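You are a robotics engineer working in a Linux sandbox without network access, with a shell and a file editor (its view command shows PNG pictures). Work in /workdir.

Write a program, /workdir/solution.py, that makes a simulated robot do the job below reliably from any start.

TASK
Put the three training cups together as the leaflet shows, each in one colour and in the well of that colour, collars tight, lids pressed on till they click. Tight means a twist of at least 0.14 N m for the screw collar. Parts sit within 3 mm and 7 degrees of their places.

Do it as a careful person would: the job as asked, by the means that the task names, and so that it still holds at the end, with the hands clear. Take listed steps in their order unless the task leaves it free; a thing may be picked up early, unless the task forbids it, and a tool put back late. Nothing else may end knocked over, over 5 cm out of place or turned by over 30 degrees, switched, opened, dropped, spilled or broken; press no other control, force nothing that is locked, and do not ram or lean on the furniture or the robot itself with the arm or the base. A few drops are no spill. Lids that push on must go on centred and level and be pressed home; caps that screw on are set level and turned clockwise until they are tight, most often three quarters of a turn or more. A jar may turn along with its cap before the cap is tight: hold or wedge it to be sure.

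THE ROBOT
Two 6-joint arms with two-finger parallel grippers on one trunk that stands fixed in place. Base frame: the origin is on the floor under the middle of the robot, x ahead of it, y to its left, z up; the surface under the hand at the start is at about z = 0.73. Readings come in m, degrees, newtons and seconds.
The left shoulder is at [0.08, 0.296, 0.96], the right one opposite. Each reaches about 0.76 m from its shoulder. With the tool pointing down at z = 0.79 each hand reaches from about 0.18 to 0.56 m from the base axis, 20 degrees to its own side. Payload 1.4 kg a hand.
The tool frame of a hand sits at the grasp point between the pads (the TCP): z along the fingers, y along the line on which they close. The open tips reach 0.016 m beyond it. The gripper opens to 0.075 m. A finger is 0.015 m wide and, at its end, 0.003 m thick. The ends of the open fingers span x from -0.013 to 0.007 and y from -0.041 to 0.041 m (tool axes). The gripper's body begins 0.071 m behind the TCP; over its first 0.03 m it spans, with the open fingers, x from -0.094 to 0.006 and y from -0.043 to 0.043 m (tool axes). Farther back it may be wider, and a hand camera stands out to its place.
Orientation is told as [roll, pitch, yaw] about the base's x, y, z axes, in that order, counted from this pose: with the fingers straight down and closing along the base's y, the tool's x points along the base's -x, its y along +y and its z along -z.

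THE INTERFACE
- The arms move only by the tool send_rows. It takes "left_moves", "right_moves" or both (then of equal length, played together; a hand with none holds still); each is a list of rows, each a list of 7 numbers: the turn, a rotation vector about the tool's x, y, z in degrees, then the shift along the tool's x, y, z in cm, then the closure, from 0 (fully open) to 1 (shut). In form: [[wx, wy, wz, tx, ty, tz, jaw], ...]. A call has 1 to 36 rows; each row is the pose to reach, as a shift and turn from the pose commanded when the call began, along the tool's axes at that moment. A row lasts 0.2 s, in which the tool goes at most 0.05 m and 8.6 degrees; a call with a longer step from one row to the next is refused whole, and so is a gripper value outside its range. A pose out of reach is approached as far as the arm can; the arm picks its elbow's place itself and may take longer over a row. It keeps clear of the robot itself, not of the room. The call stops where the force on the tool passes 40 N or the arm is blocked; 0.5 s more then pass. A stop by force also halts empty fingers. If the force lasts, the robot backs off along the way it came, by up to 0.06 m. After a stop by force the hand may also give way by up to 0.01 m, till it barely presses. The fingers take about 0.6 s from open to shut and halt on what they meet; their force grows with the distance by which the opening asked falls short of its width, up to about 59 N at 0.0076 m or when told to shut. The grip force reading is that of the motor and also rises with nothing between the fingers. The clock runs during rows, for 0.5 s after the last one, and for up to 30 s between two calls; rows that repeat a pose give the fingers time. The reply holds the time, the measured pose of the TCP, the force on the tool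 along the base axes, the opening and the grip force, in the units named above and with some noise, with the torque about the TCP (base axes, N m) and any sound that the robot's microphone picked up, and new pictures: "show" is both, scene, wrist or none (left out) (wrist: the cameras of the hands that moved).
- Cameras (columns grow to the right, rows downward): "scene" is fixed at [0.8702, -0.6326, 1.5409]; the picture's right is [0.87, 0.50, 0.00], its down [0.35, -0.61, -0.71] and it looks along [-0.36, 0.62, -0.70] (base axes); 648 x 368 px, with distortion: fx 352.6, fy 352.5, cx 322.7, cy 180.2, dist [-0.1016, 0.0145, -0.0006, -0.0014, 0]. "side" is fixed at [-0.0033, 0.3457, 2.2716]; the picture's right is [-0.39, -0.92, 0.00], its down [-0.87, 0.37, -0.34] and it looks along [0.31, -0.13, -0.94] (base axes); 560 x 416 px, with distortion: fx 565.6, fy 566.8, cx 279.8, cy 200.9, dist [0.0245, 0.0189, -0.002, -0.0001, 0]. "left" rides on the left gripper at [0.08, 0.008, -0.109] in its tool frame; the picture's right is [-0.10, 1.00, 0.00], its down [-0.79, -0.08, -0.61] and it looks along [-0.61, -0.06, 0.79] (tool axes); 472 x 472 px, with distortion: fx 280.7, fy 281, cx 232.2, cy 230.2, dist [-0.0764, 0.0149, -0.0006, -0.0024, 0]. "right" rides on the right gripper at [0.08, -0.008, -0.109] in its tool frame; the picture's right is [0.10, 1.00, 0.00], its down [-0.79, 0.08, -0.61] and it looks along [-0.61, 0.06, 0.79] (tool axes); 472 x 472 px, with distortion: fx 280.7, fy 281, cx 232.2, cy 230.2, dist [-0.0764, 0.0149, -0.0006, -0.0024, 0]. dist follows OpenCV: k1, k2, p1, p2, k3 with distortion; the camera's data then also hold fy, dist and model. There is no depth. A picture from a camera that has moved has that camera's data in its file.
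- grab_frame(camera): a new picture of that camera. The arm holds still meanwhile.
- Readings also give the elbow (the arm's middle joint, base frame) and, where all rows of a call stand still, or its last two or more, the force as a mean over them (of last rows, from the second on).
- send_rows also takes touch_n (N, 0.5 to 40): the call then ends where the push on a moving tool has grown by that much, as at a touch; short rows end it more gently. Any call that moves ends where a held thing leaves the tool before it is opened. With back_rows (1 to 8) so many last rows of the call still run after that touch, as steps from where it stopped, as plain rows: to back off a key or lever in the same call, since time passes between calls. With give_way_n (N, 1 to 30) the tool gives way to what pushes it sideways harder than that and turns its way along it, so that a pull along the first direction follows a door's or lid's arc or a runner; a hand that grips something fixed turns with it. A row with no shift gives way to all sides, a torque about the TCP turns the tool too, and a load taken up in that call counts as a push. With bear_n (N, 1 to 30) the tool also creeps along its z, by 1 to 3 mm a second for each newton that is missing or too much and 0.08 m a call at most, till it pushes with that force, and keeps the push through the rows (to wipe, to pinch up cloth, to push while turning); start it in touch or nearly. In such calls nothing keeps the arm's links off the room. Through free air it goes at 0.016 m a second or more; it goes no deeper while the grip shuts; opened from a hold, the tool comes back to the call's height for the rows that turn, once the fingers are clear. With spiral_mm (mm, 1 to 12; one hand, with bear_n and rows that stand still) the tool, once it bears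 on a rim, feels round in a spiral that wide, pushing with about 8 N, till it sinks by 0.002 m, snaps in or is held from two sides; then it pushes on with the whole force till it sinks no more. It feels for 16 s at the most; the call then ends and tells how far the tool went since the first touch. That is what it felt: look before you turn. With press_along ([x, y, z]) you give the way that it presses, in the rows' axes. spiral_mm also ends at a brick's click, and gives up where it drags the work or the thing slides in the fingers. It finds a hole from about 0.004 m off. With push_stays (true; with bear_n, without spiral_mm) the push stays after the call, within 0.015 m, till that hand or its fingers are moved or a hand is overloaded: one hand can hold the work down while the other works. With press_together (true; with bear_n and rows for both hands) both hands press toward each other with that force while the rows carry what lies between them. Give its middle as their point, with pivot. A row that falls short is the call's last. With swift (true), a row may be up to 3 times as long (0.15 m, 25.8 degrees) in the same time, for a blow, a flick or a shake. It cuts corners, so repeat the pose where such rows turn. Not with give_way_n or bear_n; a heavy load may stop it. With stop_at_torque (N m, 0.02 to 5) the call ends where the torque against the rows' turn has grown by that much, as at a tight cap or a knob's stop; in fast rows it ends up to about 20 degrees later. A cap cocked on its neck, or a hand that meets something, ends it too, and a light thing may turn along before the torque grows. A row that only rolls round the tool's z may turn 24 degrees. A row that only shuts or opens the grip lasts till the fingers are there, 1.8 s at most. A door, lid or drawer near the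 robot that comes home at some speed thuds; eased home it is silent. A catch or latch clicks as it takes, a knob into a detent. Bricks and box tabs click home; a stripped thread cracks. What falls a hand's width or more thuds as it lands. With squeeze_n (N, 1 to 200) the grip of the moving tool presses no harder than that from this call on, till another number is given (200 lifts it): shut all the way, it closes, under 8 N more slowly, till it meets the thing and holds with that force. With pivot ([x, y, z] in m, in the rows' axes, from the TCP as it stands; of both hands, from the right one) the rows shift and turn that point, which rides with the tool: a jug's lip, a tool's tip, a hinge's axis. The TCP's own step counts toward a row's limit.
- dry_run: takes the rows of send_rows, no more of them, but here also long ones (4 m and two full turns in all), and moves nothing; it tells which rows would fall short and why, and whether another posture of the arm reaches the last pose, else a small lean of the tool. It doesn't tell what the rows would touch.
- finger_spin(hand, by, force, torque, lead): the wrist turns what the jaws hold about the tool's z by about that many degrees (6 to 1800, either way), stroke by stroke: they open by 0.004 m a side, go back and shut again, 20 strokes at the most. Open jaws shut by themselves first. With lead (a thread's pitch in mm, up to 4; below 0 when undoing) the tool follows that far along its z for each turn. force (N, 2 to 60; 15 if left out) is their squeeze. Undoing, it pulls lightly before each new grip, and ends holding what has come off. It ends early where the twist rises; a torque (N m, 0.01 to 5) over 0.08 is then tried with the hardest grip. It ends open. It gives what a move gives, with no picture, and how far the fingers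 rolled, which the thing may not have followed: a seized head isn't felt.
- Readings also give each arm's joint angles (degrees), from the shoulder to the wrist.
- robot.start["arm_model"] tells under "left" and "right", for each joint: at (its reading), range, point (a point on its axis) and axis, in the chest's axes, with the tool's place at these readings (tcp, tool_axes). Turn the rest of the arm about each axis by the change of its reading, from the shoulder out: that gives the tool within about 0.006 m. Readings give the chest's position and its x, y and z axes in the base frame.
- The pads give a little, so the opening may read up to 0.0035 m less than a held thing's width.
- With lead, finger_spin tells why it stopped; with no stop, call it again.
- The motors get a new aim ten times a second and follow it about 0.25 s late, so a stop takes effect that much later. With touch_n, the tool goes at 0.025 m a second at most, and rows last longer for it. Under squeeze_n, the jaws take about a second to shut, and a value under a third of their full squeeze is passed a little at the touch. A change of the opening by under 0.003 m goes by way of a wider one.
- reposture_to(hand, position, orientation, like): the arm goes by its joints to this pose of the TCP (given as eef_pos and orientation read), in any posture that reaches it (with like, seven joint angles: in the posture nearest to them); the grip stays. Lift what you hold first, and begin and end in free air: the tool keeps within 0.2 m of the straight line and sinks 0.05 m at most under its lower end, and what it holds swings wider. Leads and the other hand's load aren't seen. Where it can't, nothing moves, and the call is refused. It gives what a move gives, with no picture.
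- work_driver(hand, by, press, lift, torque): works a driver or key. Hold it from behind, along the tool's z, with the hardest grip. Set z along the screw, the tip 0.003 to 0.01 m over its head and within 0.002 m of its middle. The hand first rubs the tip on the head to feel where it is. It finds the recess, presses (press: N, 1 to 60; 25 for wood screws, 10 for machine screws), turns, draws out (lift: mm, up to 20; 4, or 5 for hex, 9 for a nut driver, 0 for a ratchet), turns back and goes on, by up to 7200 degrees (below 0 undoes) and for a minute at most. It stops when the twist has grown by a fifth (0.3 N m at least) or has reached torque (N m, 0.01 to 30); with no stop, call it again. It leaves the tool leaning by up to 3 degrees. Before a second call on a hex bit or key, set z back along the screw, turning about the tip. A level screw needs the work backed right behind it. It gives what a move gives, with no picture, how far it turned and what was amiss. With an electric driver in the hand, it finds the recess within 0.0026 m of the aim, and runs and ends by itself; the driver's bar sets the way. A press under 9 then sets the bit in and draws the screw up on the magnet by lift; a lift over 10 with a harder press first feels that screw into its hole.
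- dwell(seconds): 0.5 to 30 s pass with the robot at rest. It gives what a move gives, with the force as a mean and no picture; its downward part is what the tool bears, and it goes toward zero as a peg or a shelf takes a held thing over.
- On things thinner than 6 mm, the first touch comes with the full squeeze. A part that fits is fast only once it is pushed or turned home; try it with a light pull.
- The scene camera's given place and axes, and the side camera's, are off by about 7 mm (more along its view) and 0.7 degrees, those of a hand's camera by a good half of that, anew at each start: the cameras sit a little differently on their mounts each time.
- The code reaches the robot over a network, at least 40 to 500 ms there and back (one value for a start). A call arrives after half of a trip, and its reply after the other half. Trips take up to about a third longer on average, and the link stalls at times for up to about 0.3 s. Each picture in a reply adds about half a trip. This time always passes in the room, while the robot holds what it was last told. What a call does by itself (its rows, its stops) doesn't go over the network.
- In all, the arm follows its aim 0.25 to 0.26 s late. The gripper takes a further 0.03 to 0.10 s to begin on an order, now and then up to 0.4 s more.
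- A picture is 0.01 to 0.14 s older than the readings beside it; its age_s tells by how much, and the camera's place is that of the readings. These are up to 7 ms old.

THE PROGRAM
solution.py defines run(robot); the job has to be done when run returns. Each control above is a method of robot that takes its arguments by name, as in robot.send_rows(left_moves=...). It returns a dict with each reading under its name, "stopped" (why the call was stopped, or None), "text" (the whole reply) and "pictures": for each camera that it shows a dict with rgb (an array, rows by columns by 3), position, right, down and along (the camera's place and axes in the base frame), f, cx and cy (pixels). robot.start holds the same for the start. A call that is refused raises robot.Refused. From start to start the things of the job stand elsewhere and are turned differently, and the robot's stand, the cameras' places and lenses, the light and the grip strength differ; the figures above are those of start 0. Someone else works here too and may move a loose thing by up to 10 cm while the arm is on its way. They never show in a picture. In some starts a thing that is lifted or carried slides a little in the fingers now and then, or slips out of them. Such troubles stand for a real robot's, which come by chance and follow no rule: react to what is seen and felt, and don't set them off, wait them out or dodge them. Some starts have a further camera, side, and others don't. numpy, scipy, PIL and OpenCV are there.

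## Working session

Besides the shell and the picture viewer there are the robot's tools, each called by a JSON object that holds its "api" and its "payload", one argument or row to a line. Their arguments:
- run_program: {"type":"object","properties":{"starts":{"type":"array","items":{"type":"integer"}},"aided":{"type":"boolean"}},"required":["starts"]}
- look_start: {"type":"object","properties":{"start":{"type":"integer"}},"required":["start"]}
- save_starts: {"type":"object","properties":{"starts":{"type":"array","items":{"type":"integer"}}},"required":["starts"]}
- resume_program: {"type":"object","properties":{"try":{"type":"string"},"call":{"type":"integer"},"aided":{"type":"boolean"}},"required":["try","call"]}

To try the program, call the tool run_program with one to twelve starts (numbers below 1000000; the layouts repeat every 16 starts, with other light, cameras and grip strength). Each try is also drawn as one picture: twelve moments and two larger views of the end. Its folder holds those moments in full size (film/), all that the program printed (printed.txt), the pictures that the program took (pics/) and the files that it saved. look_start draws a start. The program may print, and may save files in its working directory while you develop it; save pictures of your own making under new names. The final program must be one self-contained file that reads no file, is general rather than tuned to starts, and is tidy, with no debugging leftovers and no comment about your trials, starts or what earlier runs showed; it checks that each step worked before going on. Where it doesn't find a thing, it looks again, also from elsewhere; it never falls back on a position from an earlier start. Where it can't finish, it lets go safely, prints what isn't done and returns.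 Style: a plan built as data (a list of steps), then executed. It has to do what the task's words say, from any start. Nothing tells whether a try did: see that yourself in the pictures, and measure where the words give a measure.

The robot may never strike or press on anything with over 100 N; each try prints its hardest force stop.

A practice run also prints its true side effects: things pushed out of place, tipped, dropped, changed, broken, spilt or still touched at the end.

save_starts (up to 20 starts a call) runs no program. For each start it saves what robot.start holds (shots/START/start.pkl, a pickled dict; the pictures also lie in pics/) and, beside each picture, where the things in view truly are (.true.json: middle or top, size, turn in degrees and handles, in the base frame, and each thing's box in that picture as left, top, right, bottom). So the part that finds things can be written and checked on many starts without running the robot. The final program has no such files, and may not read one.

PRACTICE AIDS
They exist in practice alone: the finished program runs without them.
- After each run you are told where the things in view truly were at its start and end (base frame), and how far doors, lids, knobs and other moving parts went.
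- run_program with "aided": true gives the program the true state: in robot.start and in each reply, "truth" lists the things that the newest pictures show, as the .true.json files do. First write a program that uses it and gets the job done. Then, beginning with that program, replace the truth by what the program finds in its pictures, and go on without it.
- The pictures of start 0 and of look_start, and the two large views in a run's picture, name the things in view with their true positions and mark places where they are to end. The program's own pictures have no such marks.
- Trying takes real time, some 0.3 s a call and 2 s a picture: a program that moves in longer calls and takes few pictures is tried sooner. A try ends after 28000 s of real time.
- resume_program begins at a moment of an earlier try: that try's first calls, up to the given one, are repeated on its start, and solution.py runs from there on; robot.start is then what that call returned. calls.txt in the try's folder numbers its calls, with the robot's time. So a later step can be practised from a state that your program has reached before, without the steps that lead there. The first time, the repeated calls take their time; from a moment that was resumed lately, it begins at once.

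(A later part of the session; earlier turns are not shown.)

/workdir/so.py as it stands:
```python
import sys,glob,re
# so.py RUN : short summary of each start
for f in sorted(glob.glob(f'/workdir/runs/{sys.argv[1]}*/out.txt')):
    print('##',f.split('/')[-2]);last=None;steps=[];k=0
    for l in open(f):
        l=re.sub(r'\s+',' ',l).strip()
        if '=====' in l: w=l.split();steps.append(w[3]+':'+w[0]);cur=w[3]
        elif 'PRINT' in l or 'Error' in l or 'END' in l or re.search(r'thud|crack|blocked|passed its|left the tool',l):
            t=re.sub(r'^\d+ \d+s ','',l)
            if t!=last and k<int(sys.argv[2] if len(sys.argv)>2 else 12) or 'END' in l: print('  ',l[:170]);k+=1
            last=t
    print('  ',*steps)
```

```bash
cd /workdir && cat src/p4_world.py
```

```text
# ---------------------------------------------------------------- what is known of the world

FAIR_MATCH, GOOD_MATCH, SURE_MATCH = 0.42, 0.55, 0.72
CLOSE_RANGE = 0.42

# The workplace, measured from where the holder stands at first.
BOARD_LOW, BOARD_HIGH = np.array([-0.06, -0.43]), np.array([0.22, 0.43])
BOARD_SAMPLES = np.array([(x, y, 0) for x in np.arange(-0.04, 0.2, 0.02) for y in np.arange(-0.4, 0.41, 0.02)])
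PEG_PLACES = [(0.146, y) for y in (-0.09, 0.0, 0.09)]

# How a hand holds a part: its pose in the tool's frame, the axis it may swivel round, its width, its pose before.
Hold = namedtuple("Hold", "side grip swivel width taken_from")


@dataclass(eq=False)
class Part:
    kind: str
    colour: int
    index: int
    pose: np.ndarray = None
    last_place: np.ndarray = None
    sightings: int = 0
    misses: int = 0
    trust: float = 0.0
    seen: Match = None
    fitted: bool = False

    @property
    def shape(self):
        return SHAPES[self.kind]

    @property
    def middle(self):
        return carry(self.pose, self.shape.centre[None])[0]

    @property
    def slot(self):
        start = 2 * ERROR_COUNT + 6 * self.index
        return slice(start, start + 6)

    def __str__(self):
        return self.kind if self.colour in (None, WHITE) else f"{COLOUR_NAMES[self.colour]} {self.kind}"


class World:
    """Kalman filter over both arms' reading errors and the poses of all parts."""

    def __init__(self):
        self.holder = Part("holder", None, 0)
        self.parts = [self.holder]
        for kind in ASSEMBLY:
            for colour in (TEAL, YELLOW, PINK):
                self.parts.append(Part(kind, WHITE if kind == "spout" else colour, len(self.parts)))
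        self.errors = {side: ERROR_MEAN.copy() for side in SIDES}
        self.error_slot = {side: slice(i * ERROR_COUNT, (i + 1) * ERROR_COUNT) for i, side in enumerate(SIDES)}
        self.mounts, self.last_reading = {}, {}
        self.workplace, self.surveyed = Part("board", None, len(self.parts)), False
        self.board_chromas = {side: [] for side in SIDES}
        self.held = self.hold = self.grip = None
        self.downhill = UP
        self.doubt = np.diag(np.r_[ERROR_SIZE, ERROR_SIZE, np.ones(6 * len(self.parts) + 6)] ** 2)

    @property
    def board(self):
        return self.workplace.pose

    def true_pose(self, side, reading):
        return nudge(reading, error_basis(side, reading) @ self.errors[side])

    def reading_for(self, side, pose):
        """What the arm reads when its tool is truly at the pose."""
        reading = pose
        for _ in range(3):
            reading = nudge(pose, -error_basis(side, reading) @ self.errors[side])
        return reading

    def nominal(self, side, poses):
        """True tool poses as an arm without errors in its stand and its tool's seat would have them."""
        errors, base = self.errors[side], shift(*shoulder(side))
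        return base @ inverse(nudge(base, errors[16:22])) @ poses @ inverse(nudge(np.eye(4), errors[:6]))

    def loose(self):
        """The parts whose place is known and that no hand holds."""
        return [part for part in self.parts if part.pose is not None and part is not self.held]

    def missing(self):
        return [part for part in self.parts if part.pose is None]

    def pegs(self):
        return [] if self.board is None else [self.board @ shift(x, y) for x, y in PEG_PLACES]

    def well(self, colour):
        return self.holder.pose @ shift(*self.holder.shape.well(colour))

    def solids(self, *but):
        """(shape, colour, pose) of everything that can hide a part."""
        return ([(part.shape, part.colour, part.pose) for part in self.parts
                 if part.pose is not None and part not in but]
                + [(SHAPES["peg"], -1, pose) for pose in self.pegs()])

    def in_work_area(self, point):
        x, y = point[:2] if self.board is None else (point - self.board[:3, 3])[:2] + (0.48, 0)
        return 0.18 < point[0] and x < 0.77 and -0.65 < y < 0.47

    def put(self, part, pose, doubt):
        """Forget what was known of the part and give it a new pose."""
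        part.pose, part.misses, part.trust = pose, 0, 0.0
        self.doubt[part.slot, :] = self.doubt[:, part.slot] = 0
        self.doubt[part.slot, part.slot] = doubt

    def attach(self, part, base, pose, doubt):
        """Give the part a pose that is known relative to another part."""
        self.put(part, pose, doubt)
        link = lever(pose[:3, 3] - base.pose[:3, 3])
        self.doubt[part.slot, :] += link @ self.doubt[base.slot, :]
        self.doubt[:, part.slot] += self.doubt[:, base.slot] @ link.T

    def lose(self, part):
        if part.pose is not None:
            part.last_place = part.middle
        part.pose, part.trust, part.fitted = None, 0.0, False
        if part is self.held:
            self.held = None

    def take(self, part, hold):
        """From now on the part's state is its pose in the tool's frame."""
        self.held, self.hold, self.grip, part.fitted = part, hold, hold.grip, False
        self.put(part, part.pose, self.grip_doubt(1.2 * MM, 0.4 * MM))

    def grip_doubt(self, slide, play):
        """Covariance of a grip that may slide between the pads but hardly give across them."""
        doubt = np.diag([slide, play, slide, 50 * play, 45 * slide, 50 * play]) ** 2
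        doubt[3:, 3:] += np.outer(self.hold.swivel, self.hold.swivel) * (60 * slide) ** 2
        about = lever(self.grip[:3, 3] - (0, 0, 7 * MM))
        return about @ doubt @ about.T

    def jostle(self, parts, doubt):
        """The parts may have been moved a little, all together."""
        links = np.zeros((len(self.doubt), 6))
        for part in parts:
            links[part.slot] = lever(part.pose[:3, 3] - parts[0].pose[:3, 3])
        self.doubt += links @ doubt @ links.T

    def correct(self, rows, surprise):
        """Kalman update with measurements of unit variance."""
        gain = np.linalg.solve(rows @ self.doubt @ rows.T + np.eye(len(rows)), rows @ self.doubt).T
        step = gain @ surprise
        self.doubt -= gain @ rows @ self.doubt
        self.doubt = (self.doubt + self.doubt.T) / 2
        for side, slot in self.error_slot.items():
            self.errors[side] += step[slot]
        for part in self.loose() + [self.workplace] * (self.board is not None):
            part.pose = nudge(part.pose, step[part.slot])
        if self.held:
            self.grip = nudge(self.grip, step[self.held.slot])

    def aim(self, view):
        view.tool = self.true_pose(view.side, view.reading)
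        view.camera = view.tool @ self.mounts[view.side]
        if self.held and self.hold.side == view.side:
            self.held.pose = view.tool @ self.grip

    def relative_rows(self, view, part):
        """How the state moves the part relative to the camera."""
        rows = np.zeros((6, len(self.doubt)))
        if part is self.held:
            rows[:, part.slot] = np.kron(np.eye(2), view.tool[:3, :3])
        else:
            rows[:, part.slot] = np.eye(6)
            arm = part.pose[:3, 3] - view.tool[:3, 3]
            rows[:, self.error_slot[view.side]] = -lever(arm) @ error_basis(view.side, view.reading)
        return rows

    def measurement(self, view, part, match):
        """A match as rows and surprises of unit variance, allowing for the outline's own errors."""
        ray = match.middle - view.camera[:3, 3]
        depth, angle = (0.002, 0.15 * DEG) if part is self.holder else (0.006, 1.0 * DEG)
        floor = spread(0, 0, angle, angle)
        floor[:3, :3] = 0.0007 ** 2 * (ray @ ray) * np.eye(3) + depth ** 2 * np.outer(ray, ray)
        about = lever(match.pose[:3, 3] - match.middle)
        soften = np.eye(6) + match.information @ about @ floor @ about.T
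        information, pull = np.linalg.solve(soften, match.information), np.linalg.solve(soften, match.pull)
        values, vectors = np.linalg.eigh((information + information.T) / 2)
        root, vectors = np.sqrt(values[values > 1]), vectors[:, values > 1].T
        surprise = root * (vectors @ offset(match.pose, part.pose)) + vectors @ pull / root
        return root[:, None] * vectors @ self.relative_rows(view, part), surprise

    def disagreement(self, rows, surprise):
        return surprise @ np.linalg.solve(rows @ self.doubt @ rows.T + np.eye(len(rows)), surprise)

    def telling(self, view, part, match):
        """Whether a match is good enough to overrule the estimate."""
        return (np.linalg.norm(match.middle - view.camera[:3, 3]) < CLOSE_RANGE and match.count > (80 if part.fitted else 60)
                and match.quality > (0.68 if part.fitted else GOOD_MATCH))

    def fuse(self, view, part, match):
        """Take a match in; if it disagrees with the estimate, the part has moved."""
        if part is self.held:
            if self.disagreement(*self.measurement(view, part, match)) > 25:
                self.put(part, part.pose, self.grip_doubt(4 * MM, 0.5 * MM))
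        elif part.sightings and not self.telling(view, part, match):
            if self.disagreement(*self.measurement(view, part, match)) > 35:
                part.trust *= 0.9
                return
        elif self.disagreement(*self.measurement(view, part, match)) > 60:
            self.put(part, *self.at_rest(part.kind, match.pose))
            if self.disagreement(*self.measurement(view, part, match)) > 60:
                self.put(part, match.pose, spread(0.03, 8 * MM, 12 * DEG, 20 * DEG))
        self.correct(*self.measurement(view, part, match))
        self.aim(view)
        part.seen, part.misses, part.trust = match, 0, max(part.trust, match.quality)
        part.sightings += 1

    def ground(self, point, margin=0.0):
        """Height of what a thing at the point stands on; None in a well or near the board's edge."""
        if self.board is None:
            return None
        if self.holder.pose is not None and any(np.linalg.norm((point - self.well(colour)[:3, 3])[:2]) < 0.012
                                                for colour in (TEAL, YELLOW, PINK)):
            return None
        place = carry(inverse(self.board), point[None])[0, :2]
        inside = min((place - BOARD_LOW).min(), (BOARD_HIGH - place).min())
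        return None if abs(inside) < margin else BOARD_Z if inside > 0 else TABLE_Z

    def at_rest(self, kind, pose):
        """A rough pose made level where the part can only stand level, and its covariance."""
        level = turn((0, 0, heading_of(pose)))
        if kind == "holder":
            return frame(level, (*pose[:2, 3], BOARD_Z)), spread(0.05, 0.2 * MM, 0.05 * DEG, 20 * DEG)
        ground = self.ground(pose[:3, 3], 0.035)
        if kind != "ring" and ground and tilt_of(pose) < 25 * DEG and abs(pose[2, 3] - ground) < 0.02:
            return frame(level, (*pose[:2, 3], ground)), spread(0.03, 0.3 * MM, 0.3 * DEG, 20 * DEG)
        return pose, spread(0.03, 5 * MM, 12 * DEG, 20 * DEG)

    def wander(self, view):
        """The arm's remainder error fades with the way since its last picture."""
        step = offset(view.reading, self.last_reading.get(view.side, view.reading))
        self.last_reading[view.side] = view.reading
        keep = 0.9 * math.exp(-np.linalg.norm(step[:3]) / 0.15 - np.linalg.norm(step[3:]) / 0.7)
        end = self.error_slot[view.side].stop
        rest = slice(end - 6, end)
        self.errors[view.side][-6:] *= keep
        self.doubt[rest, :] *= keep
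        self.doubt[:, rest] *= keep
        self.doubt[rest, rest] += np.diag(ERROR_SIZE[-6:] ** 2) * (1 - keep ** 2)

    def share_in_view(self, view, part):
        return view.shows(carry(inverse(view.camera) @ part.pose, part.shape.cloud[::7])).mean()

    def track(self, view, part):
        """Find a known part again near its expected place."""
        rows = self.relative_rows(view, part)
        doubt = rows @ self.doubt @ rows.T
        distance = np.linalg.norm(part.middle - view.camera[:3, 3])
        blur = math.sqrt(np.trace(doubt[:3, :3]) / 3) * view.focal / distance
        others = self.solids(part)
        match = match_shape(view, part.shape, part.colour, part.pose, doubt + spread(MM, MM, DEG, 3 * DEG), others,
                            [reach for reach in (24, 16, 10, 6) if reach < 4 * blur] + [4, 2])
        if match is None or match.count < 30:
            return
        if match.quality < SURE_MATCH and match.count > 45:
            wider = match_shape(view, part.shape, part.colour, part.pose,
                                doubt + spread(10 * MM, 4 * MM, 6 * DEG, 15 * DEG), others, (16, 10, 6, 4, 2))
            if wider and wider.count > 30 and wider.quality > max(match.quality + 0.1, GOOD_MATCH + 0.1):
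                match = wider
        if match.quality > GOOD_MATCH:
            self.fuse(view, part, match)
        elif distance < CLOSE_RANGE:
            part.trust = 0.0
            part.misses += match.quality < 0.4 and match.count > 45

    def follow(self, view, part):
        """Track a part, and give it up as lost when it keeps failing to show."""
        self.track(view, part)
        if part.misses >= np.clip(part.sightings, 1, 2) and not part.fitted:
            self.lose(part)

    def follow_grip(self, view):
        """Find the held part again: where it was, or else slid down some way between the pads."""
        part, axes, others = self.held, np.kron(np.eye(2), view.tool[:3, :3]), self.solids(self.held)
        least = 55 if part.kind == "ring" else 30

        def fit(grip, doubt, reaches):
            match = match_shape(view, part.shape, part.colour, view.tool @ grip, axes @ doubt @ axes.T, others, reaches)
            return match.quality if match and match.count > least else 0, grip, doubt, match

        self.doubt[part.slot, part.slot] += self.grip_doubt(0.3 * MM, 0)
        quality, _, _, match = fit(self.grip, self.doubt[part.slot, part.slot] + spread(MM, MM, DEG, 3 * DEG), (6, 4, 2))
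        before, self.downhill = self.downhill, unit(-view.tool[2, :3] * (1, 0, 1))
        if quality < SURE_MATCH + 0.05:
            ways = [self.downhill] + [before, unit(before + self.downhill)] * bool(before @ self.downhill < 0.95)
            slides = [*2.5 * MM * circle(6)[:, [0, 2, 1]], *(way * length * MM for way in ways for length in range(3, 28, 3))]
            fits = [fit(shift(*slide) @ self.grip, self.grip_doubt(1.5 * MM, 0.4 * MM)
                        + 0.04 * np.pad(np.outer(slide, slide), (0, 3)), (6, 4, 3, 2)) for slide in slides]
            scores = [entry[0] - min(15 * np.linalg.norm(slide), 0.12) for entry, slide in zip(fits, slides)]
            if max(scores) > max(quality, FAIR_MATCH):
                quality, self.grip, doubt, match = fits[np.argmax(scores)]
                self.put(part, view.tool @ self.grip, doubt)
        if quality > FAIR_MATCH:
            self.fuse(view, part, match)

    def find_heading(self, ring, view):
        """Take in a picture after the ring may have turned on its cup by any angle."""
        self.prepare(view)
        fits = [match_shape(view, ring.shape, ring.colour, ring.pose @ spin(angle * DEG), spread(MM, MM, DEG, 10 * DEG),
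                            self.solids(ring), (10, 6, 3, 2)) for angle in range(0, 180, 15)]
        best = max(fits, key=lambda match: match.quality ** 3 * match.count if match else 0)
        if best:
            ring.pose = ring.pose @ spin(heading_of(best.pose) - heading_of(ring.pose))
        self.jostle([ring], spread(0, 0, 0, 10 * DEG))
        self.observe(view)

    def find_holder(self, view):
        """Two coloured well floors at the right distance give the holder's pose."""
        shape = self.holder.shape
        floors = [(colour, view.on_level(pixel, BOARD_Z + shape.FLOOR)) for colour in (TEAL, YELLOW, PINK)
                  for pixel, _ in blobs(view.mask(colour), 120)[:6]]
        matches = []
        for first, a in floors:
            for second, b in floors:
                if second == first + 1 and abs(np.linalg.norm(a - b) / shape.PITCH - 1) < 0.2:
                    pose = (frame(turn((0, 0, math.atan2(b[0] - a[0], a[1] - b[1]))), (a + b) / 2)
                            @ shift(*-(shape.well(first) + shape.well(second)) / 2))
                    matches.append(match_shape(view, shape, None, pose, spread(0.02, 0.02, 4 * DEG, 6 * DEG),
                                               [], (14, 10, 7, 5, 3, 2)))
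        matches = [match for match in matches if match and match.quality > GOOD_MATCH and match.count > 120]
        if matches:
            best = max(matches, key=lambda match: match.quality)
            self.put(self.holder, *self.at_rest("holder", best.pose))
            self.correct(*self.measurement(view, self.holder, best))
            self.aim(view)
            self.track(view, self.holder)

    def silhouettes(self, view, solids):
        """Mask of the pixels that the solids cover."""
        mask = np.zeros((view.height, view.width), np.uint8)
        for shape, _, pose in solids:
            points = carry(inverse(view.camera) @ pose, shape.cloud)
            pixels = np.round(view.pixels(points[points[:, 2] > 0.03])).astype(np.int32)
            if len(pixels) > 3:
                cv2.fillConvexPoly(mask, cv2.convexHull(pixels), 1)
        return cv2.dilate(mask, np.ones((5, 5), np.uint8)) > 0

    def unsure(self, colour):
        """The parts of a colour that are missing or were never seen well where they are thought to be."""
        return [part for part in self.parts if part.colour == colour and part is not self.held and not part.fitted
                and (part.pose is None or part.trust < SURE_MATCH or part.sightings < 2 and not part.seen)]

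    def detect(self, view, colour):
        """Explain patches of one colour that no surely known part accounts for."""
        kinds = ("spout",) if colour == WHITE else ("cup", "ring", "collar", "lid")
        tried = []
        while self.unsure(colour) and len(tried) < 6:
            vague = self.unsure(colour)
            solids = self.solids(*vague)
            if self.holder.pose is not None and colour != WHITE:
                solids.append((SHAPES["floor"], colour, self.well(colour)))
            mask = view.mask(colour) & ~self.silhouettes(view, [solid for solid in solids if solid[1] == colour])
            fresh = []
            for pixel, area in blobs(mask, 80):
                place = view.on_level(pixel, BOARD_Z + 0.02)
                distance = np.linalg.norm(place - view.camera[:3, 3])
                if (self.in_work_area(place) and distance < 0.55 and area * (distance / view.focal / MM) ** 2 > 250
                        and all(np.linalg.norm(pixel - other) > 4 for other in tried)):
                    fresh.append(pixel)
            if not fresh:
                return
            tried.append(fresh[0])
            unknown = self.silhouettes(view, [solid for solid in solids if solid[0] is not self.holder.shape])
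            unknown |= (view.hidden > 0) | (view.rgb[..., 0] >= GLARE)
            fits = [fit for support in self.supports(view, fresh[0])
                    for fit in self.explain(view, colour, likely_poses(view, fresh[0], mask, unknown, kinds, support), solids)]
            if fits:
                self.adopt(view, vague, *max(fits, key=lambda fit: fit[0])[1:])

    def supports(self, view, pixel):
        """Heights of what a part seen at the pixel may lie on: the table, the holder or a cup."""
        levels = {(TABLE_Z + BOARD_Z) / 2}
        for part in self.loose() * self.surveyed:
            if part is self.holder or part.fitted and part.kind in ("cup", "collar"):
                cloud = carry(part.pose, part.shape.cloud)
                top = round(cloud[:, 2].max(), 2)
                if np.linalg.norm((cloud - view.on_level(pixel, top + 0.015))[:, :2], axis=1).min() < 0.03:
                    levels.add(top)
        return levels

    def explain(self, view, colour, guesses, solids):
        """(evidence, kind, match) for each of the better guesses that fits the picture's edges."""
        fits, wanted = [], [part.kind for part in self.unsure(colour)]
        guesses = sorted(guesses, key=lambda guess: -guess[0])
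        for overlap, kind, pose in guesses[:6]:
            if overlap > max(0.3, 0.75 * guesses[0][0]):
                pose, doubt = self.at_rest(kind, pose)
                match = match_shape(view, SHAPES[kind], colour, pose, doubt + spread(0, 3 * MM, DEG, 0),
                                    solids, (8, 6, 4, 3, 2))
                if match and match.count > 45 and match.quality > GOOD_MATCH + 0.05 and self.in_work_area(match.middle):
                    evidence = match.count ** 0.7 * (match.quality - 0.45) * overlap
                    fits.append((evidence * (1.4 if kind in wanted else 1), kind, match))
        return fits

    def adopt(self, view, vague, kind, match):
        """Give a new find to an unsure part of its kind, unless that part explains the picture as well."""
        middle = carry(match.pose, SHAPES[kind].centre[None])[0]
        gaps = {part: 0.15 if part.pose is None else np.linalg.norm(part.middle - middle) for part in vague}
        there = [part for part in vague if gaps[part] < 0.03]
        if any(part.seen and part.seen.quality > match.quality - 0.04 for part in there):
            return
        fitting = [part for part in vague if part.kind == kind and (part in there or not part.seen)]
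        if fitting:
            for part in there:
                self.lose(part)
            part = min(fitting, key=lambda part: gaps[part] + 0.2 * (part not in there and part.trust > 0))
            self.put(part, *self.at_rest(kind, match.pose))
            part.sightings = 0
            self.fuse(view, part, match)

    def balance(self, view):
        """Sort the picture's colours, with the pale board as the camera's colour reference."""
        chromas = self.board_chromas[view.side]
        if self.board is not None and self.held is None:
            points = carry(inverse(view.camera) @ self.board, BOARD_SAMPLES)
            pixels = view.pixels(points[view.shows(points)]).astype(int)
            found = view.chroma[pixels[:, 1], pixels[:, 0]]
            found = found[np.linalg.norm(found - BOARD_CHROMA, axis=1) < 0.15]
            if len(found) > 60:
                chromas.append(np.median(found, 0))
        view.classify(np.median(chromas, 0) if chromas else BOARD_CHROMA)

    def prepare(self, view):
        view.hide_gripper(self.mounts[view.side])
        self.aim(view)
        self.balance(view)

    def observe(self, view):
        """Take in one picture: follow the known parts and search it for the missing ones."""
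        self.wander(view)
        self.prepare(view)
        for part in self.parts:
            part.seen = None
        if self.held:
            self.follow_grip(view)
        if self.holder.pose is None:
            self.find_holder(view)
        elif self.share_in_view(view, self.holder) > 0.15:
            self.follow(view, self.holder)
        if self.holder.seen and not self.surveyed:
            self.attach(self.workplace, self.holder, self.holder.pose, np.zeros((6, 6)))
            self.balance(view)
        for part in sorted(self.loose(), key=lambda part: -part.sightings):
            if part is not self.holder and self.share_in_view(view, part) > 0.25:
                self.follow(view, part)
        for colour in (TEAL, YELLOW, PINK, WHITE):
            self.detect(view, colour)
```

```bash
cd /workdir; ls runs/024_start11 | head -20; cat sc.py rt.py
```

```text
calls.txt
film
film.png
log.pk
out.txt
pics
printed.txt
solution.py
w
import sys,re
# sc.py RUN from to : condensed screw trace
a,b=int(sys.argv[2]),int(sys.argv[3])
for l in open(f'/workdir/runs/{sys.argv[1]}/out.txt'):
    m=re.match(r'(\d+) ',l)
    if not m or not a<=int(m.group(1))<=b: continue
    l=re.sub(r'\s+',' ',l)
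    if 'twist' in l: print(m.group(1),l.split('twist')[1].replace("{'stop_at_torque': ",'tq').strip(),end=' ')
    elif 'look' in l:
        P=l.split('|')[1:]
        o=[]
        for p in P:
            q=re.search(r'(\w+) \[(\S+) (\S+) (\S+)\] t(\S+) h(\S+) (\S+)(?: err\[(\S+) (\S+) (\S+)\] T(\S+) Y(\S+))?',p)
            if q: o.append(f"{q[1]} z{q[4]} t{q[5]}"+(f" h{q[6]}" if q[1]=='ring' else '')+f" {q[7]}"+(f" ez{q[10]} T{q[11]} Y{q[12]}" if q[8] else ''))
        print(' | '.join(o))
    elif re.search('stroke|PRINT|=====|blocked',l): print(l[:150])
import sys,pickle,numpy as np
def load(run):
    L=[];f=open(f'/workdir/runs/{run}/log.pk','rb')
    while 1:
        try: L.append(pickle.load(f))
        except Exception: return L
for run in sys.argv[1:] if __name__=="__main__" else []:
    print('##',run);last={}
    for n,k,r in load(run):
        for i,t in enumerate([t for t in r.get('truth',[]) if t['name']=='handle ring']):
            c=np.array(t['centre'])
            key=min(last,key=lambda q:np.linalg.norm(last[q][0]-c),default=None)
            if key is None or np.linalg.norm(last[key][0]-c)>.06: key=len(last);last[key]=(c,t['tilt'],n,r['time_s'],t['yaw']);continue
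            c0,t0,n0,s0,y0=last[key]
            if c0[2]<.78 and t0<30 and abs(t['tilt']-t0)>=1 and c[2]<.775: print(key,n0,s0,c0,t0,y0,'->',n,r['time_s'],c,t['tilt'],t['yaw'],'L',r['left_eef_pos'],'R',r['right_eef_pos'])
            last[key]=(c,t['tilt'],n,r['time_s'],t['yaw'])
```

```bash
cd /workdir && cat dev/wrap.py; python3 so.py 024 | cut -c1-260 | head -80
```

```text
"""dev wrapper: traces cups.py, saves snapshots for resume"""
import sys,os,time,pickle,re,traceback,builtins,json
os.environ['OMP_NUM_THREADS']=os.environ['OPENBLAS_NUM_THREADS']='1'
sys.path.insert(0,'/workdir')
import numpy as np,cv2
cv2.setNumThreads(1)
import cups as C
from cups import *
KIND={'training cup':'cup','handle ring':'ring','drinking spout':'spout','screw collar':'collar','cup lid':'lid','cup holder':'holder'}
MID={'cup':.049,'ring':-.0245,'spout':.019,'collar':.0125,'lid':.0175,'holder':.0135}
def mid(p): return p.pose[:3,3]+p.pose[:3,2]*MID[p.kind]
def f1(a,k=1000): return '['+' '.join('%.1f'%(v*k) for v in a)+']'
class Rob:
    def __init__(s,r,n=0): s.r=r;s.start=r.start;s.Refused=r.Refused;s.n=n;s.last=r.start;s.log=open('log.pk','wb')
    def send_rows(s,**k):
        r=s.r.send_rows(**k);s.n+=1;s.last=r
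        q={a:b for a,b in r.items() if a!='pictures'};q['pictures']={c:{a:b for a,b in p.items() if a!='rgb'} for c,p in r.get('pictures',{}).items()}
        pickle.dump((s.n,k,q),s.log);s.log.flush()
        ex=[l for l in r['text'].split('\n') if not re.match(r'(left_|right_|chest|time_s|taken|stops so far|truth|(left|right) joints allow)',l)]
        if ex: say('   !!',*ex)
        return r
    def reposture_to(s,**k):
        try: r=s.r.reposture_to(**k)
        except s.Refused as e: s.n+=1;say('   !! regain refused',e);raise
        s.n+=1;s.last=dict(r,truth=s.last.get('truth',[]));say('    regain',r['stopped']);return r
F=None;R=None;T0=time.time()
def say(*a): builtins.print(R.n,'%.0fs'%R.last['time_s'],*a,file=F,flush=True)
def truth_of(p):
    c=[t for t in R.last.get('truth',[]) if KIND.get(t['name'])==p.kind]
    if not c or p.pose is None: return None
    t=min(c,key=lambda t:np.linalg.norm(mid(p)-t['centre']))
    return t if np.linalg.norm(mid(p)-t['centre'])<.03 else None
def show(p):
    if p.pose is None: return f'{p} LOST'
    t=truth_of(p)
    return f"{p} {f1(p.pose[:3,3])} t{tilt_of(p.pose)/DEG:.1f} h{heading_of(p.pose)/DEG:.0f} "+('q%.2f/%d'%(p.seen.quality,p.seen.count) if p.seen else 'UNSEEN')+(f" err{f1(mid(p)-t['centre'])} T{t['tilt']} Y{t['yaw']}" if t else '')
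FOCUS=[];EXTRA=[]
def patch(cls,name,pre=None,post=None):
    f=getattr(cls,name)
    def g(*a,**k):
        if pre: pre(*a,**k)
        r=f(*a,**k)
        if post: post(r,*a,**k)
        return r
    setattr(cls,name,g)
def desc(side,M):
    q,d=joints(side,M);return f'{side[0]} {f1(M[:3,3])} q{np.round(q[3:]/DEG).astype(int)} d{d:.3f} lean{math.acos(-M[2,2])/DEG:.0f}'
def focus(job):
    out=[]
    for k in EXTRA or FOCUS:
        p=k if isinstance(k,Part) else job.world.holder if k[0]=='holder' else job.chosen.get(k)
        if p: out.append(p)
    return out
def install(job):
    w=job.world;old={}
    def obs_pre(s,v):
        old.clear();old.update({p:p.pose is not None and p.middle for p in s.parts})
        if SAVE: pickle.dump(s,open('w/%04d_%s.pk'%(R.n,v.side),'wb'))
    def obs_post(r,s,v):
        ch=[('+' if old[p] is False else '-' if p.pose is None else '~')+str(p) for p in s.parts if (old[p] is False)!=(p.pose is None) or p.pose is not None and p is not s.held and np.linalg.norm(p.middle-old[p])>.012]
        say('  look',v.side[0],*ch,'|',' | '.join(show(p) for p in focus(job)),*(['grip',f1(offset(s.grip,s.hold.grip)[:3]),f1(offset(s.grip,s.hold.grip)[3:],1/DEG),'w%.1f'%(v.opening*1000)] if s.held else []))
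    patch(World,'observe',obs_pre,obs_post)
    for nm in ('transfer','slanted'): patch(Planner,nm,None,lambda r,s,p,*a,nm=nm,**k:say(' NOPLAN',show(p)) if r is None else say(' plan',nm[0],show(p),desc(r.side,p.pose@r.grasp.pose),'b%.0f w%.0f c%.1f'%(math.acos(-r.grasp.pose[2,2])/DEG,r.grasp.width*1000,r.cost),'->',r.rest is not None and f1(r.rest[:3,3])))
    patch(Planner,'placing',None,lambda r,s,*a:say(' placing',None if r is None else desc(w.hold.side,r@inverse(w.grip))))
    patch(Planner,'stroke',None,lambda r,s,*a:say(' stroke',r[0],f1(r[1:],1/DEG)))
    patch(Arm,'creep',None,lambda r,s,*p,**k:say('    creep',*k,f1(s.error(p[-1])[:3]),f1(s.error(p[-1])[3:],1/DEG),'F',s.reply[s.side+'_contact_force']))
    patch(Arm,'travel',None,lambda r,s,p:say('    travel',desc(s.side,p),f1(s.error(p)[:3])))
    patch(Arm,'close',None,lambda r,s,*a:say('    closed %.1f'%(s.width*1000)))
    patch(Job,'twist',None,lambda r,s,arm,h,a,b,f,**k:say('   twist %.2f %.2f F%d'%(a,b,f),k,bool(r)))
    patch(Job,'recover',lambda s:say('PRINT recover',repr(sys.exc_info()[1])[:0] if 0 else '',sys.exc_info()[1]) if EXTRA else 0)
    patch(Job,'let_go',lambda s,arm:say('    let go'))
    patch(Job,'advance',lambda s,p,c=None:(EXTRA.clear(),c is None and (EXTRA.append(p),say('PRINT moving away',p))));patch(Job,'put_aside',lambda s,*a:say('PRINT put aside',s.world.held))
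SAVE=True
def main(robot,resume=None,stop=None,only=None):
    global F,R,FOCUS
    F=open('out.txt','w');R=Rob(robot);os.makedirs('w',exist_ok=True)
    C.print=lambda *a:say('PRINT',*a)
    job=Job(R);first=0
    if resume:
        first,R.n,w,arms,ch=pickle.load(open(resume,'rb'));job.world=w;job.chosen=ch
        for s,d in arms.items(): job.arms[s].__dict__.update(d,world=w,reply=robot.start)
    install(job);att=Job.attempt;steps=[s for st in C.PLAN for s in st]
    def attempt(j,step):
        i=steps.index(step) if step in steps else 99
        if i<first or stop and i>=stop or only and i not in only: return True
        pickle.dump((i,R.n,j.world,{s:{k:v for k,v in a.__dict__.items() if k not in('robot','world','reply')} for s,a in j.arms.items()},j.chosen),open('w/step%02d_%d.pk'%(i,R.n),'wb'))
        a=step.arguments;c=step.colour;EXTRA.clear()
        FOCUS[:]=[] if c is None else [(a[0],c),(SEATS[a[0]].base,c)] if len(a)==2 else [('collar',c),('ring',c),('cup',c)] if 'screw' in step.text else [('lid',c),('collar',c)]+[('ring',c)]*('check' in step.text)
        say('=====',i,step.text,'real %.0f cpu %.0f'%(time.time()-T0,time.process_time()));r=att(j,step)
        if i==0:
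            for p in j.world.parts: say('   ',show(p))
        return r
    Job.attempt=attempt;C.Job=type('J',(),{'__new__':lambda *a:job})
    try: C.run(R)
    except Exception: traceback.print_exc(file=F)
    say('END real %.0f cpu %.0f'%(time.time()-T0,time.process_time()))
    for p in job.world.parts: say('   ',show(p))
## 024_start1
   24 52s PRINT moving away pink ring
   188 547s PRINT put the ring on the pink cup: the right arm did not get through: a pose was out of reach
   189 548s PRINT put aside pink ring
   210 604s PRINT put the ring on the pink cup: the right arm did not get through: a pose was out of reach
   230 634s PRINT put a spout on the teal cup: the right arm did not get through: a pose was out of reach
   240 646s PRINT put a spout on the yellow cup: the right arm did not get through: a pose was out of reach
   254 665s PRINT put the ring on the pink cup: the right arm did not get through: a pose was out of reach
   268 710s PRINT put aside pink ring
   479 1266s !! stopped in row 15 (right hand): the force on the tool passed its limit at 40 N (the readings are from after the stop); the commanded pose is now the measured
   479 1266s PRINT set the collar on the yellow cup: the right arm did not get through: stopped in row 15 (right hand): the force on the tool passed its limit at 40 N (the r
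   795 2004s END real 2560 cpu 258
   0:0 1:24 2:37 3:56 4:89 5:110 6:127 7:144 7:216 8:228 9:237 7:252 8:291 9:307 10:323 11:367 12:389 13:474 14:499 15:598 16:615 17:699 18:715 19:728 20:746 21:756 22:774 23:784 24:788 25:790 26:794
## 024_start10
   24 50s PRINT moving away teal ring
   41 111s PRINT moving away pink ring
   48 138s PRINT put aside pink ring
   115 321s !! stopped in row 6 (left hand): the held thing left the tool; the commanded pose is now the measured one
   115 321s PRINT put the ring on the teal cup: the left arm did not get through: stopped in row 6 (left hand): the held thing left the tool; the commanded pose is now the m
   148 425s !! the left forearm leant on something, up to 42 N hardest press of base, trunk or arm so far: 45 N stopped in row 5 (left hand): the arm was blocked (forearm on
   148 425s PRINT put the ring on the yellow cup: the left arm did not get through: stopped in row 5 (left hand): the arm was blocked (forearm on something outside); the com
   150 428s !! the left forearm leant on something, up to 16 N hardest press of base, trunk or arm so far: 45 N stopped in row 5 (left hand): the arm was blocked; the comman
   242 684s PRINT put a spout on the yellow cup: the right hand did not get the grip it meant to
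   287 801s PRINT put aside teal collar
   766 1984s END real 2571 cpu 199
   0:0 1:24 2:55 3:73 4:92 5:113 6:134 7:190 8:219 9:234 10:261 11:279 12:311 13:396 14:417 15:505 16:522 17:643 18:682 19:692 20:717 21:728 22:747 23:758 24:761 25:763 26:765
## 024_start11
   522 1581s PRINT screw the pink collar tight: the pink collar does not come tight
   825 2470s END real 3229 cpu 145
   0:0 1:24 2:24 3:40 4:57 5:74 6:91 7:110 8:127 9:142 10:166 11:181 12:200 13:283 14:304 15:385 16:403 17:706 18:745 19:755 20:776 21:787 22:806 23:816 24:820 25:822 26:824
## 024_start12
   24 50s PRINT moving away pink ring
   39 101s PRINT moving away spout
   48 130s PRINT put aside spout
   115 332s PRINT put the ring on the teal cup: the right arm did not get through: a pose was out of reach
   116 334s PRINT put aside teal ring
   238 676s PRINT put aside teal collar
   650 1673s END real 2191 cpu 149
   0:0 1:24 2:54 3:71 4:87 5:103 6:143 7:163 8:181 9:197 10:212 11:231 12:263 13:344 14:366 15:448 16:469 17:555 18:571 19:581 20:599 21:610 22:628 23:639 24:643 25:645 26:649
## 024_start13
   24 49s PRINT moving away pink ring
   108 302s PRINT put aside teal ring
   256 731s PRINT put a spout on the pink cup: the right hand did not get the grip it meant to
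   698 1809s END real 2382 cpu 167
   0:0 1:24 2:41 3:57 4:76 5:97 6:131 7:168 8:206 9:229 10:247 11:277 12:295 13:378 14:397 15:484 16:509 17:596 18:613 19:626 20:649 21:658 22:677 23:687 24:691 25:693 26:697
## 024_start14
   24 52s PRINT moving away teal ring
   39 97s PRINT moving away pink ring
   47 132s PRINT recover the left hand did not get the grip it meant to
   49 135s PRINT moving away teal collar
   60 167s PRINT put aside teal collar
   163 484s PRINT put aside yellow ring
   236 696s PRINT put a spout on the teal cup: the left hand did not get the grip it meant to
   718 1927s PRINT screw the pink collar tight: the pink collar does not come tight
   763 2046s PRINT screw the pink collar tight: something is in the way of the right hand
   825 2212s !! stopped in row 16 (right hand): the arm was blocked; the commanded pose is now the measured one
   917 2456s PRINT screw the pink collar tight: the pink collar does not come tight
   1014 2718s !! stopped in row 9 (right hand): the arm was blocked; the commanded pose is now the measured one
   1124 2969s END real 4211 cpu 229
   0:0 1:24 2:66 3:83 4:99 5:118 6:154 7:186 8:226 9:254 10:274 11:289 12:307 13:410 14:431 15:540 16:563 16:918 17:1028 18:1045 19:1057 20:1076 21:1086 22:1105 23:1115 24:1119 25:1121 26:1123
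## 024_start15
   24 52s PRINT moving away teal ring
   125 342s PRINT put aside yellow ring
   138 377s PRINT put the ring on the yellow cup: something is in the way of the left hand
   152 423s !! the left forearm leant on something, up to 37 N hardest press of base, trunk or arm so far: 39 N stopped in row 5 (left hand): the arm was blocked (forearm on
   152 423s PRINT put the ring on the yellow cup: the left arm did not get through: stopped in row 5 (left hand): the arm was blocked (forearm on something outside); the com
   154 425s !! the left forearm leant on something, up to 12 N hardest press of base, trunk or arm so far: 39 N stopped in row 5 (left hand): the arm was blocked; the comman
   258 708s PRINT put a spout on the pink cup: the right hand did not get the grip it meant to
   604 1564s !! hardest press of base, trunk or arm so far: 39 N stopped in row 9 (left hand): the arm was blocked; the commanded pose is now the measured one
   740 1852s PRINT set the lid on the pink cup: something is in the way of the right hand
   781 1940s PRINT check the pink cup: the pink collar no longer sits on its cup
   808 2000s PRINT Not done: check the pink cup
   808 2000s END real 2572 cpu 182
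   0:0 1:24 2:37 3:55 4:76 5:95 6:114 7:203 8:220 9:236 10:251 11:275 12:294 13:380 14:401 15:487 16:510 17:667 18:691 19:701 20:721 21:732 22:761 23:772 24:775 25:777 25:792 26:807
## 024_start2
   614 1571s END real 1991 cpu 124
   0:0 1:24 2:24 3:42 4:58 5:74 6:93 7:112 8:135 9:154 10:170 11:185 12:203 13:286 14:306 15:396 16:417 17:502 18:536 19:546 20:564 21:575 22:593 23:603 24:607 25:609 26:613
## 024_start4
   209 614s PRINT put a spout on the yellow cup: the right hand did not get the grip it meant to
   676 1822s END real 2280 cpu 148
```

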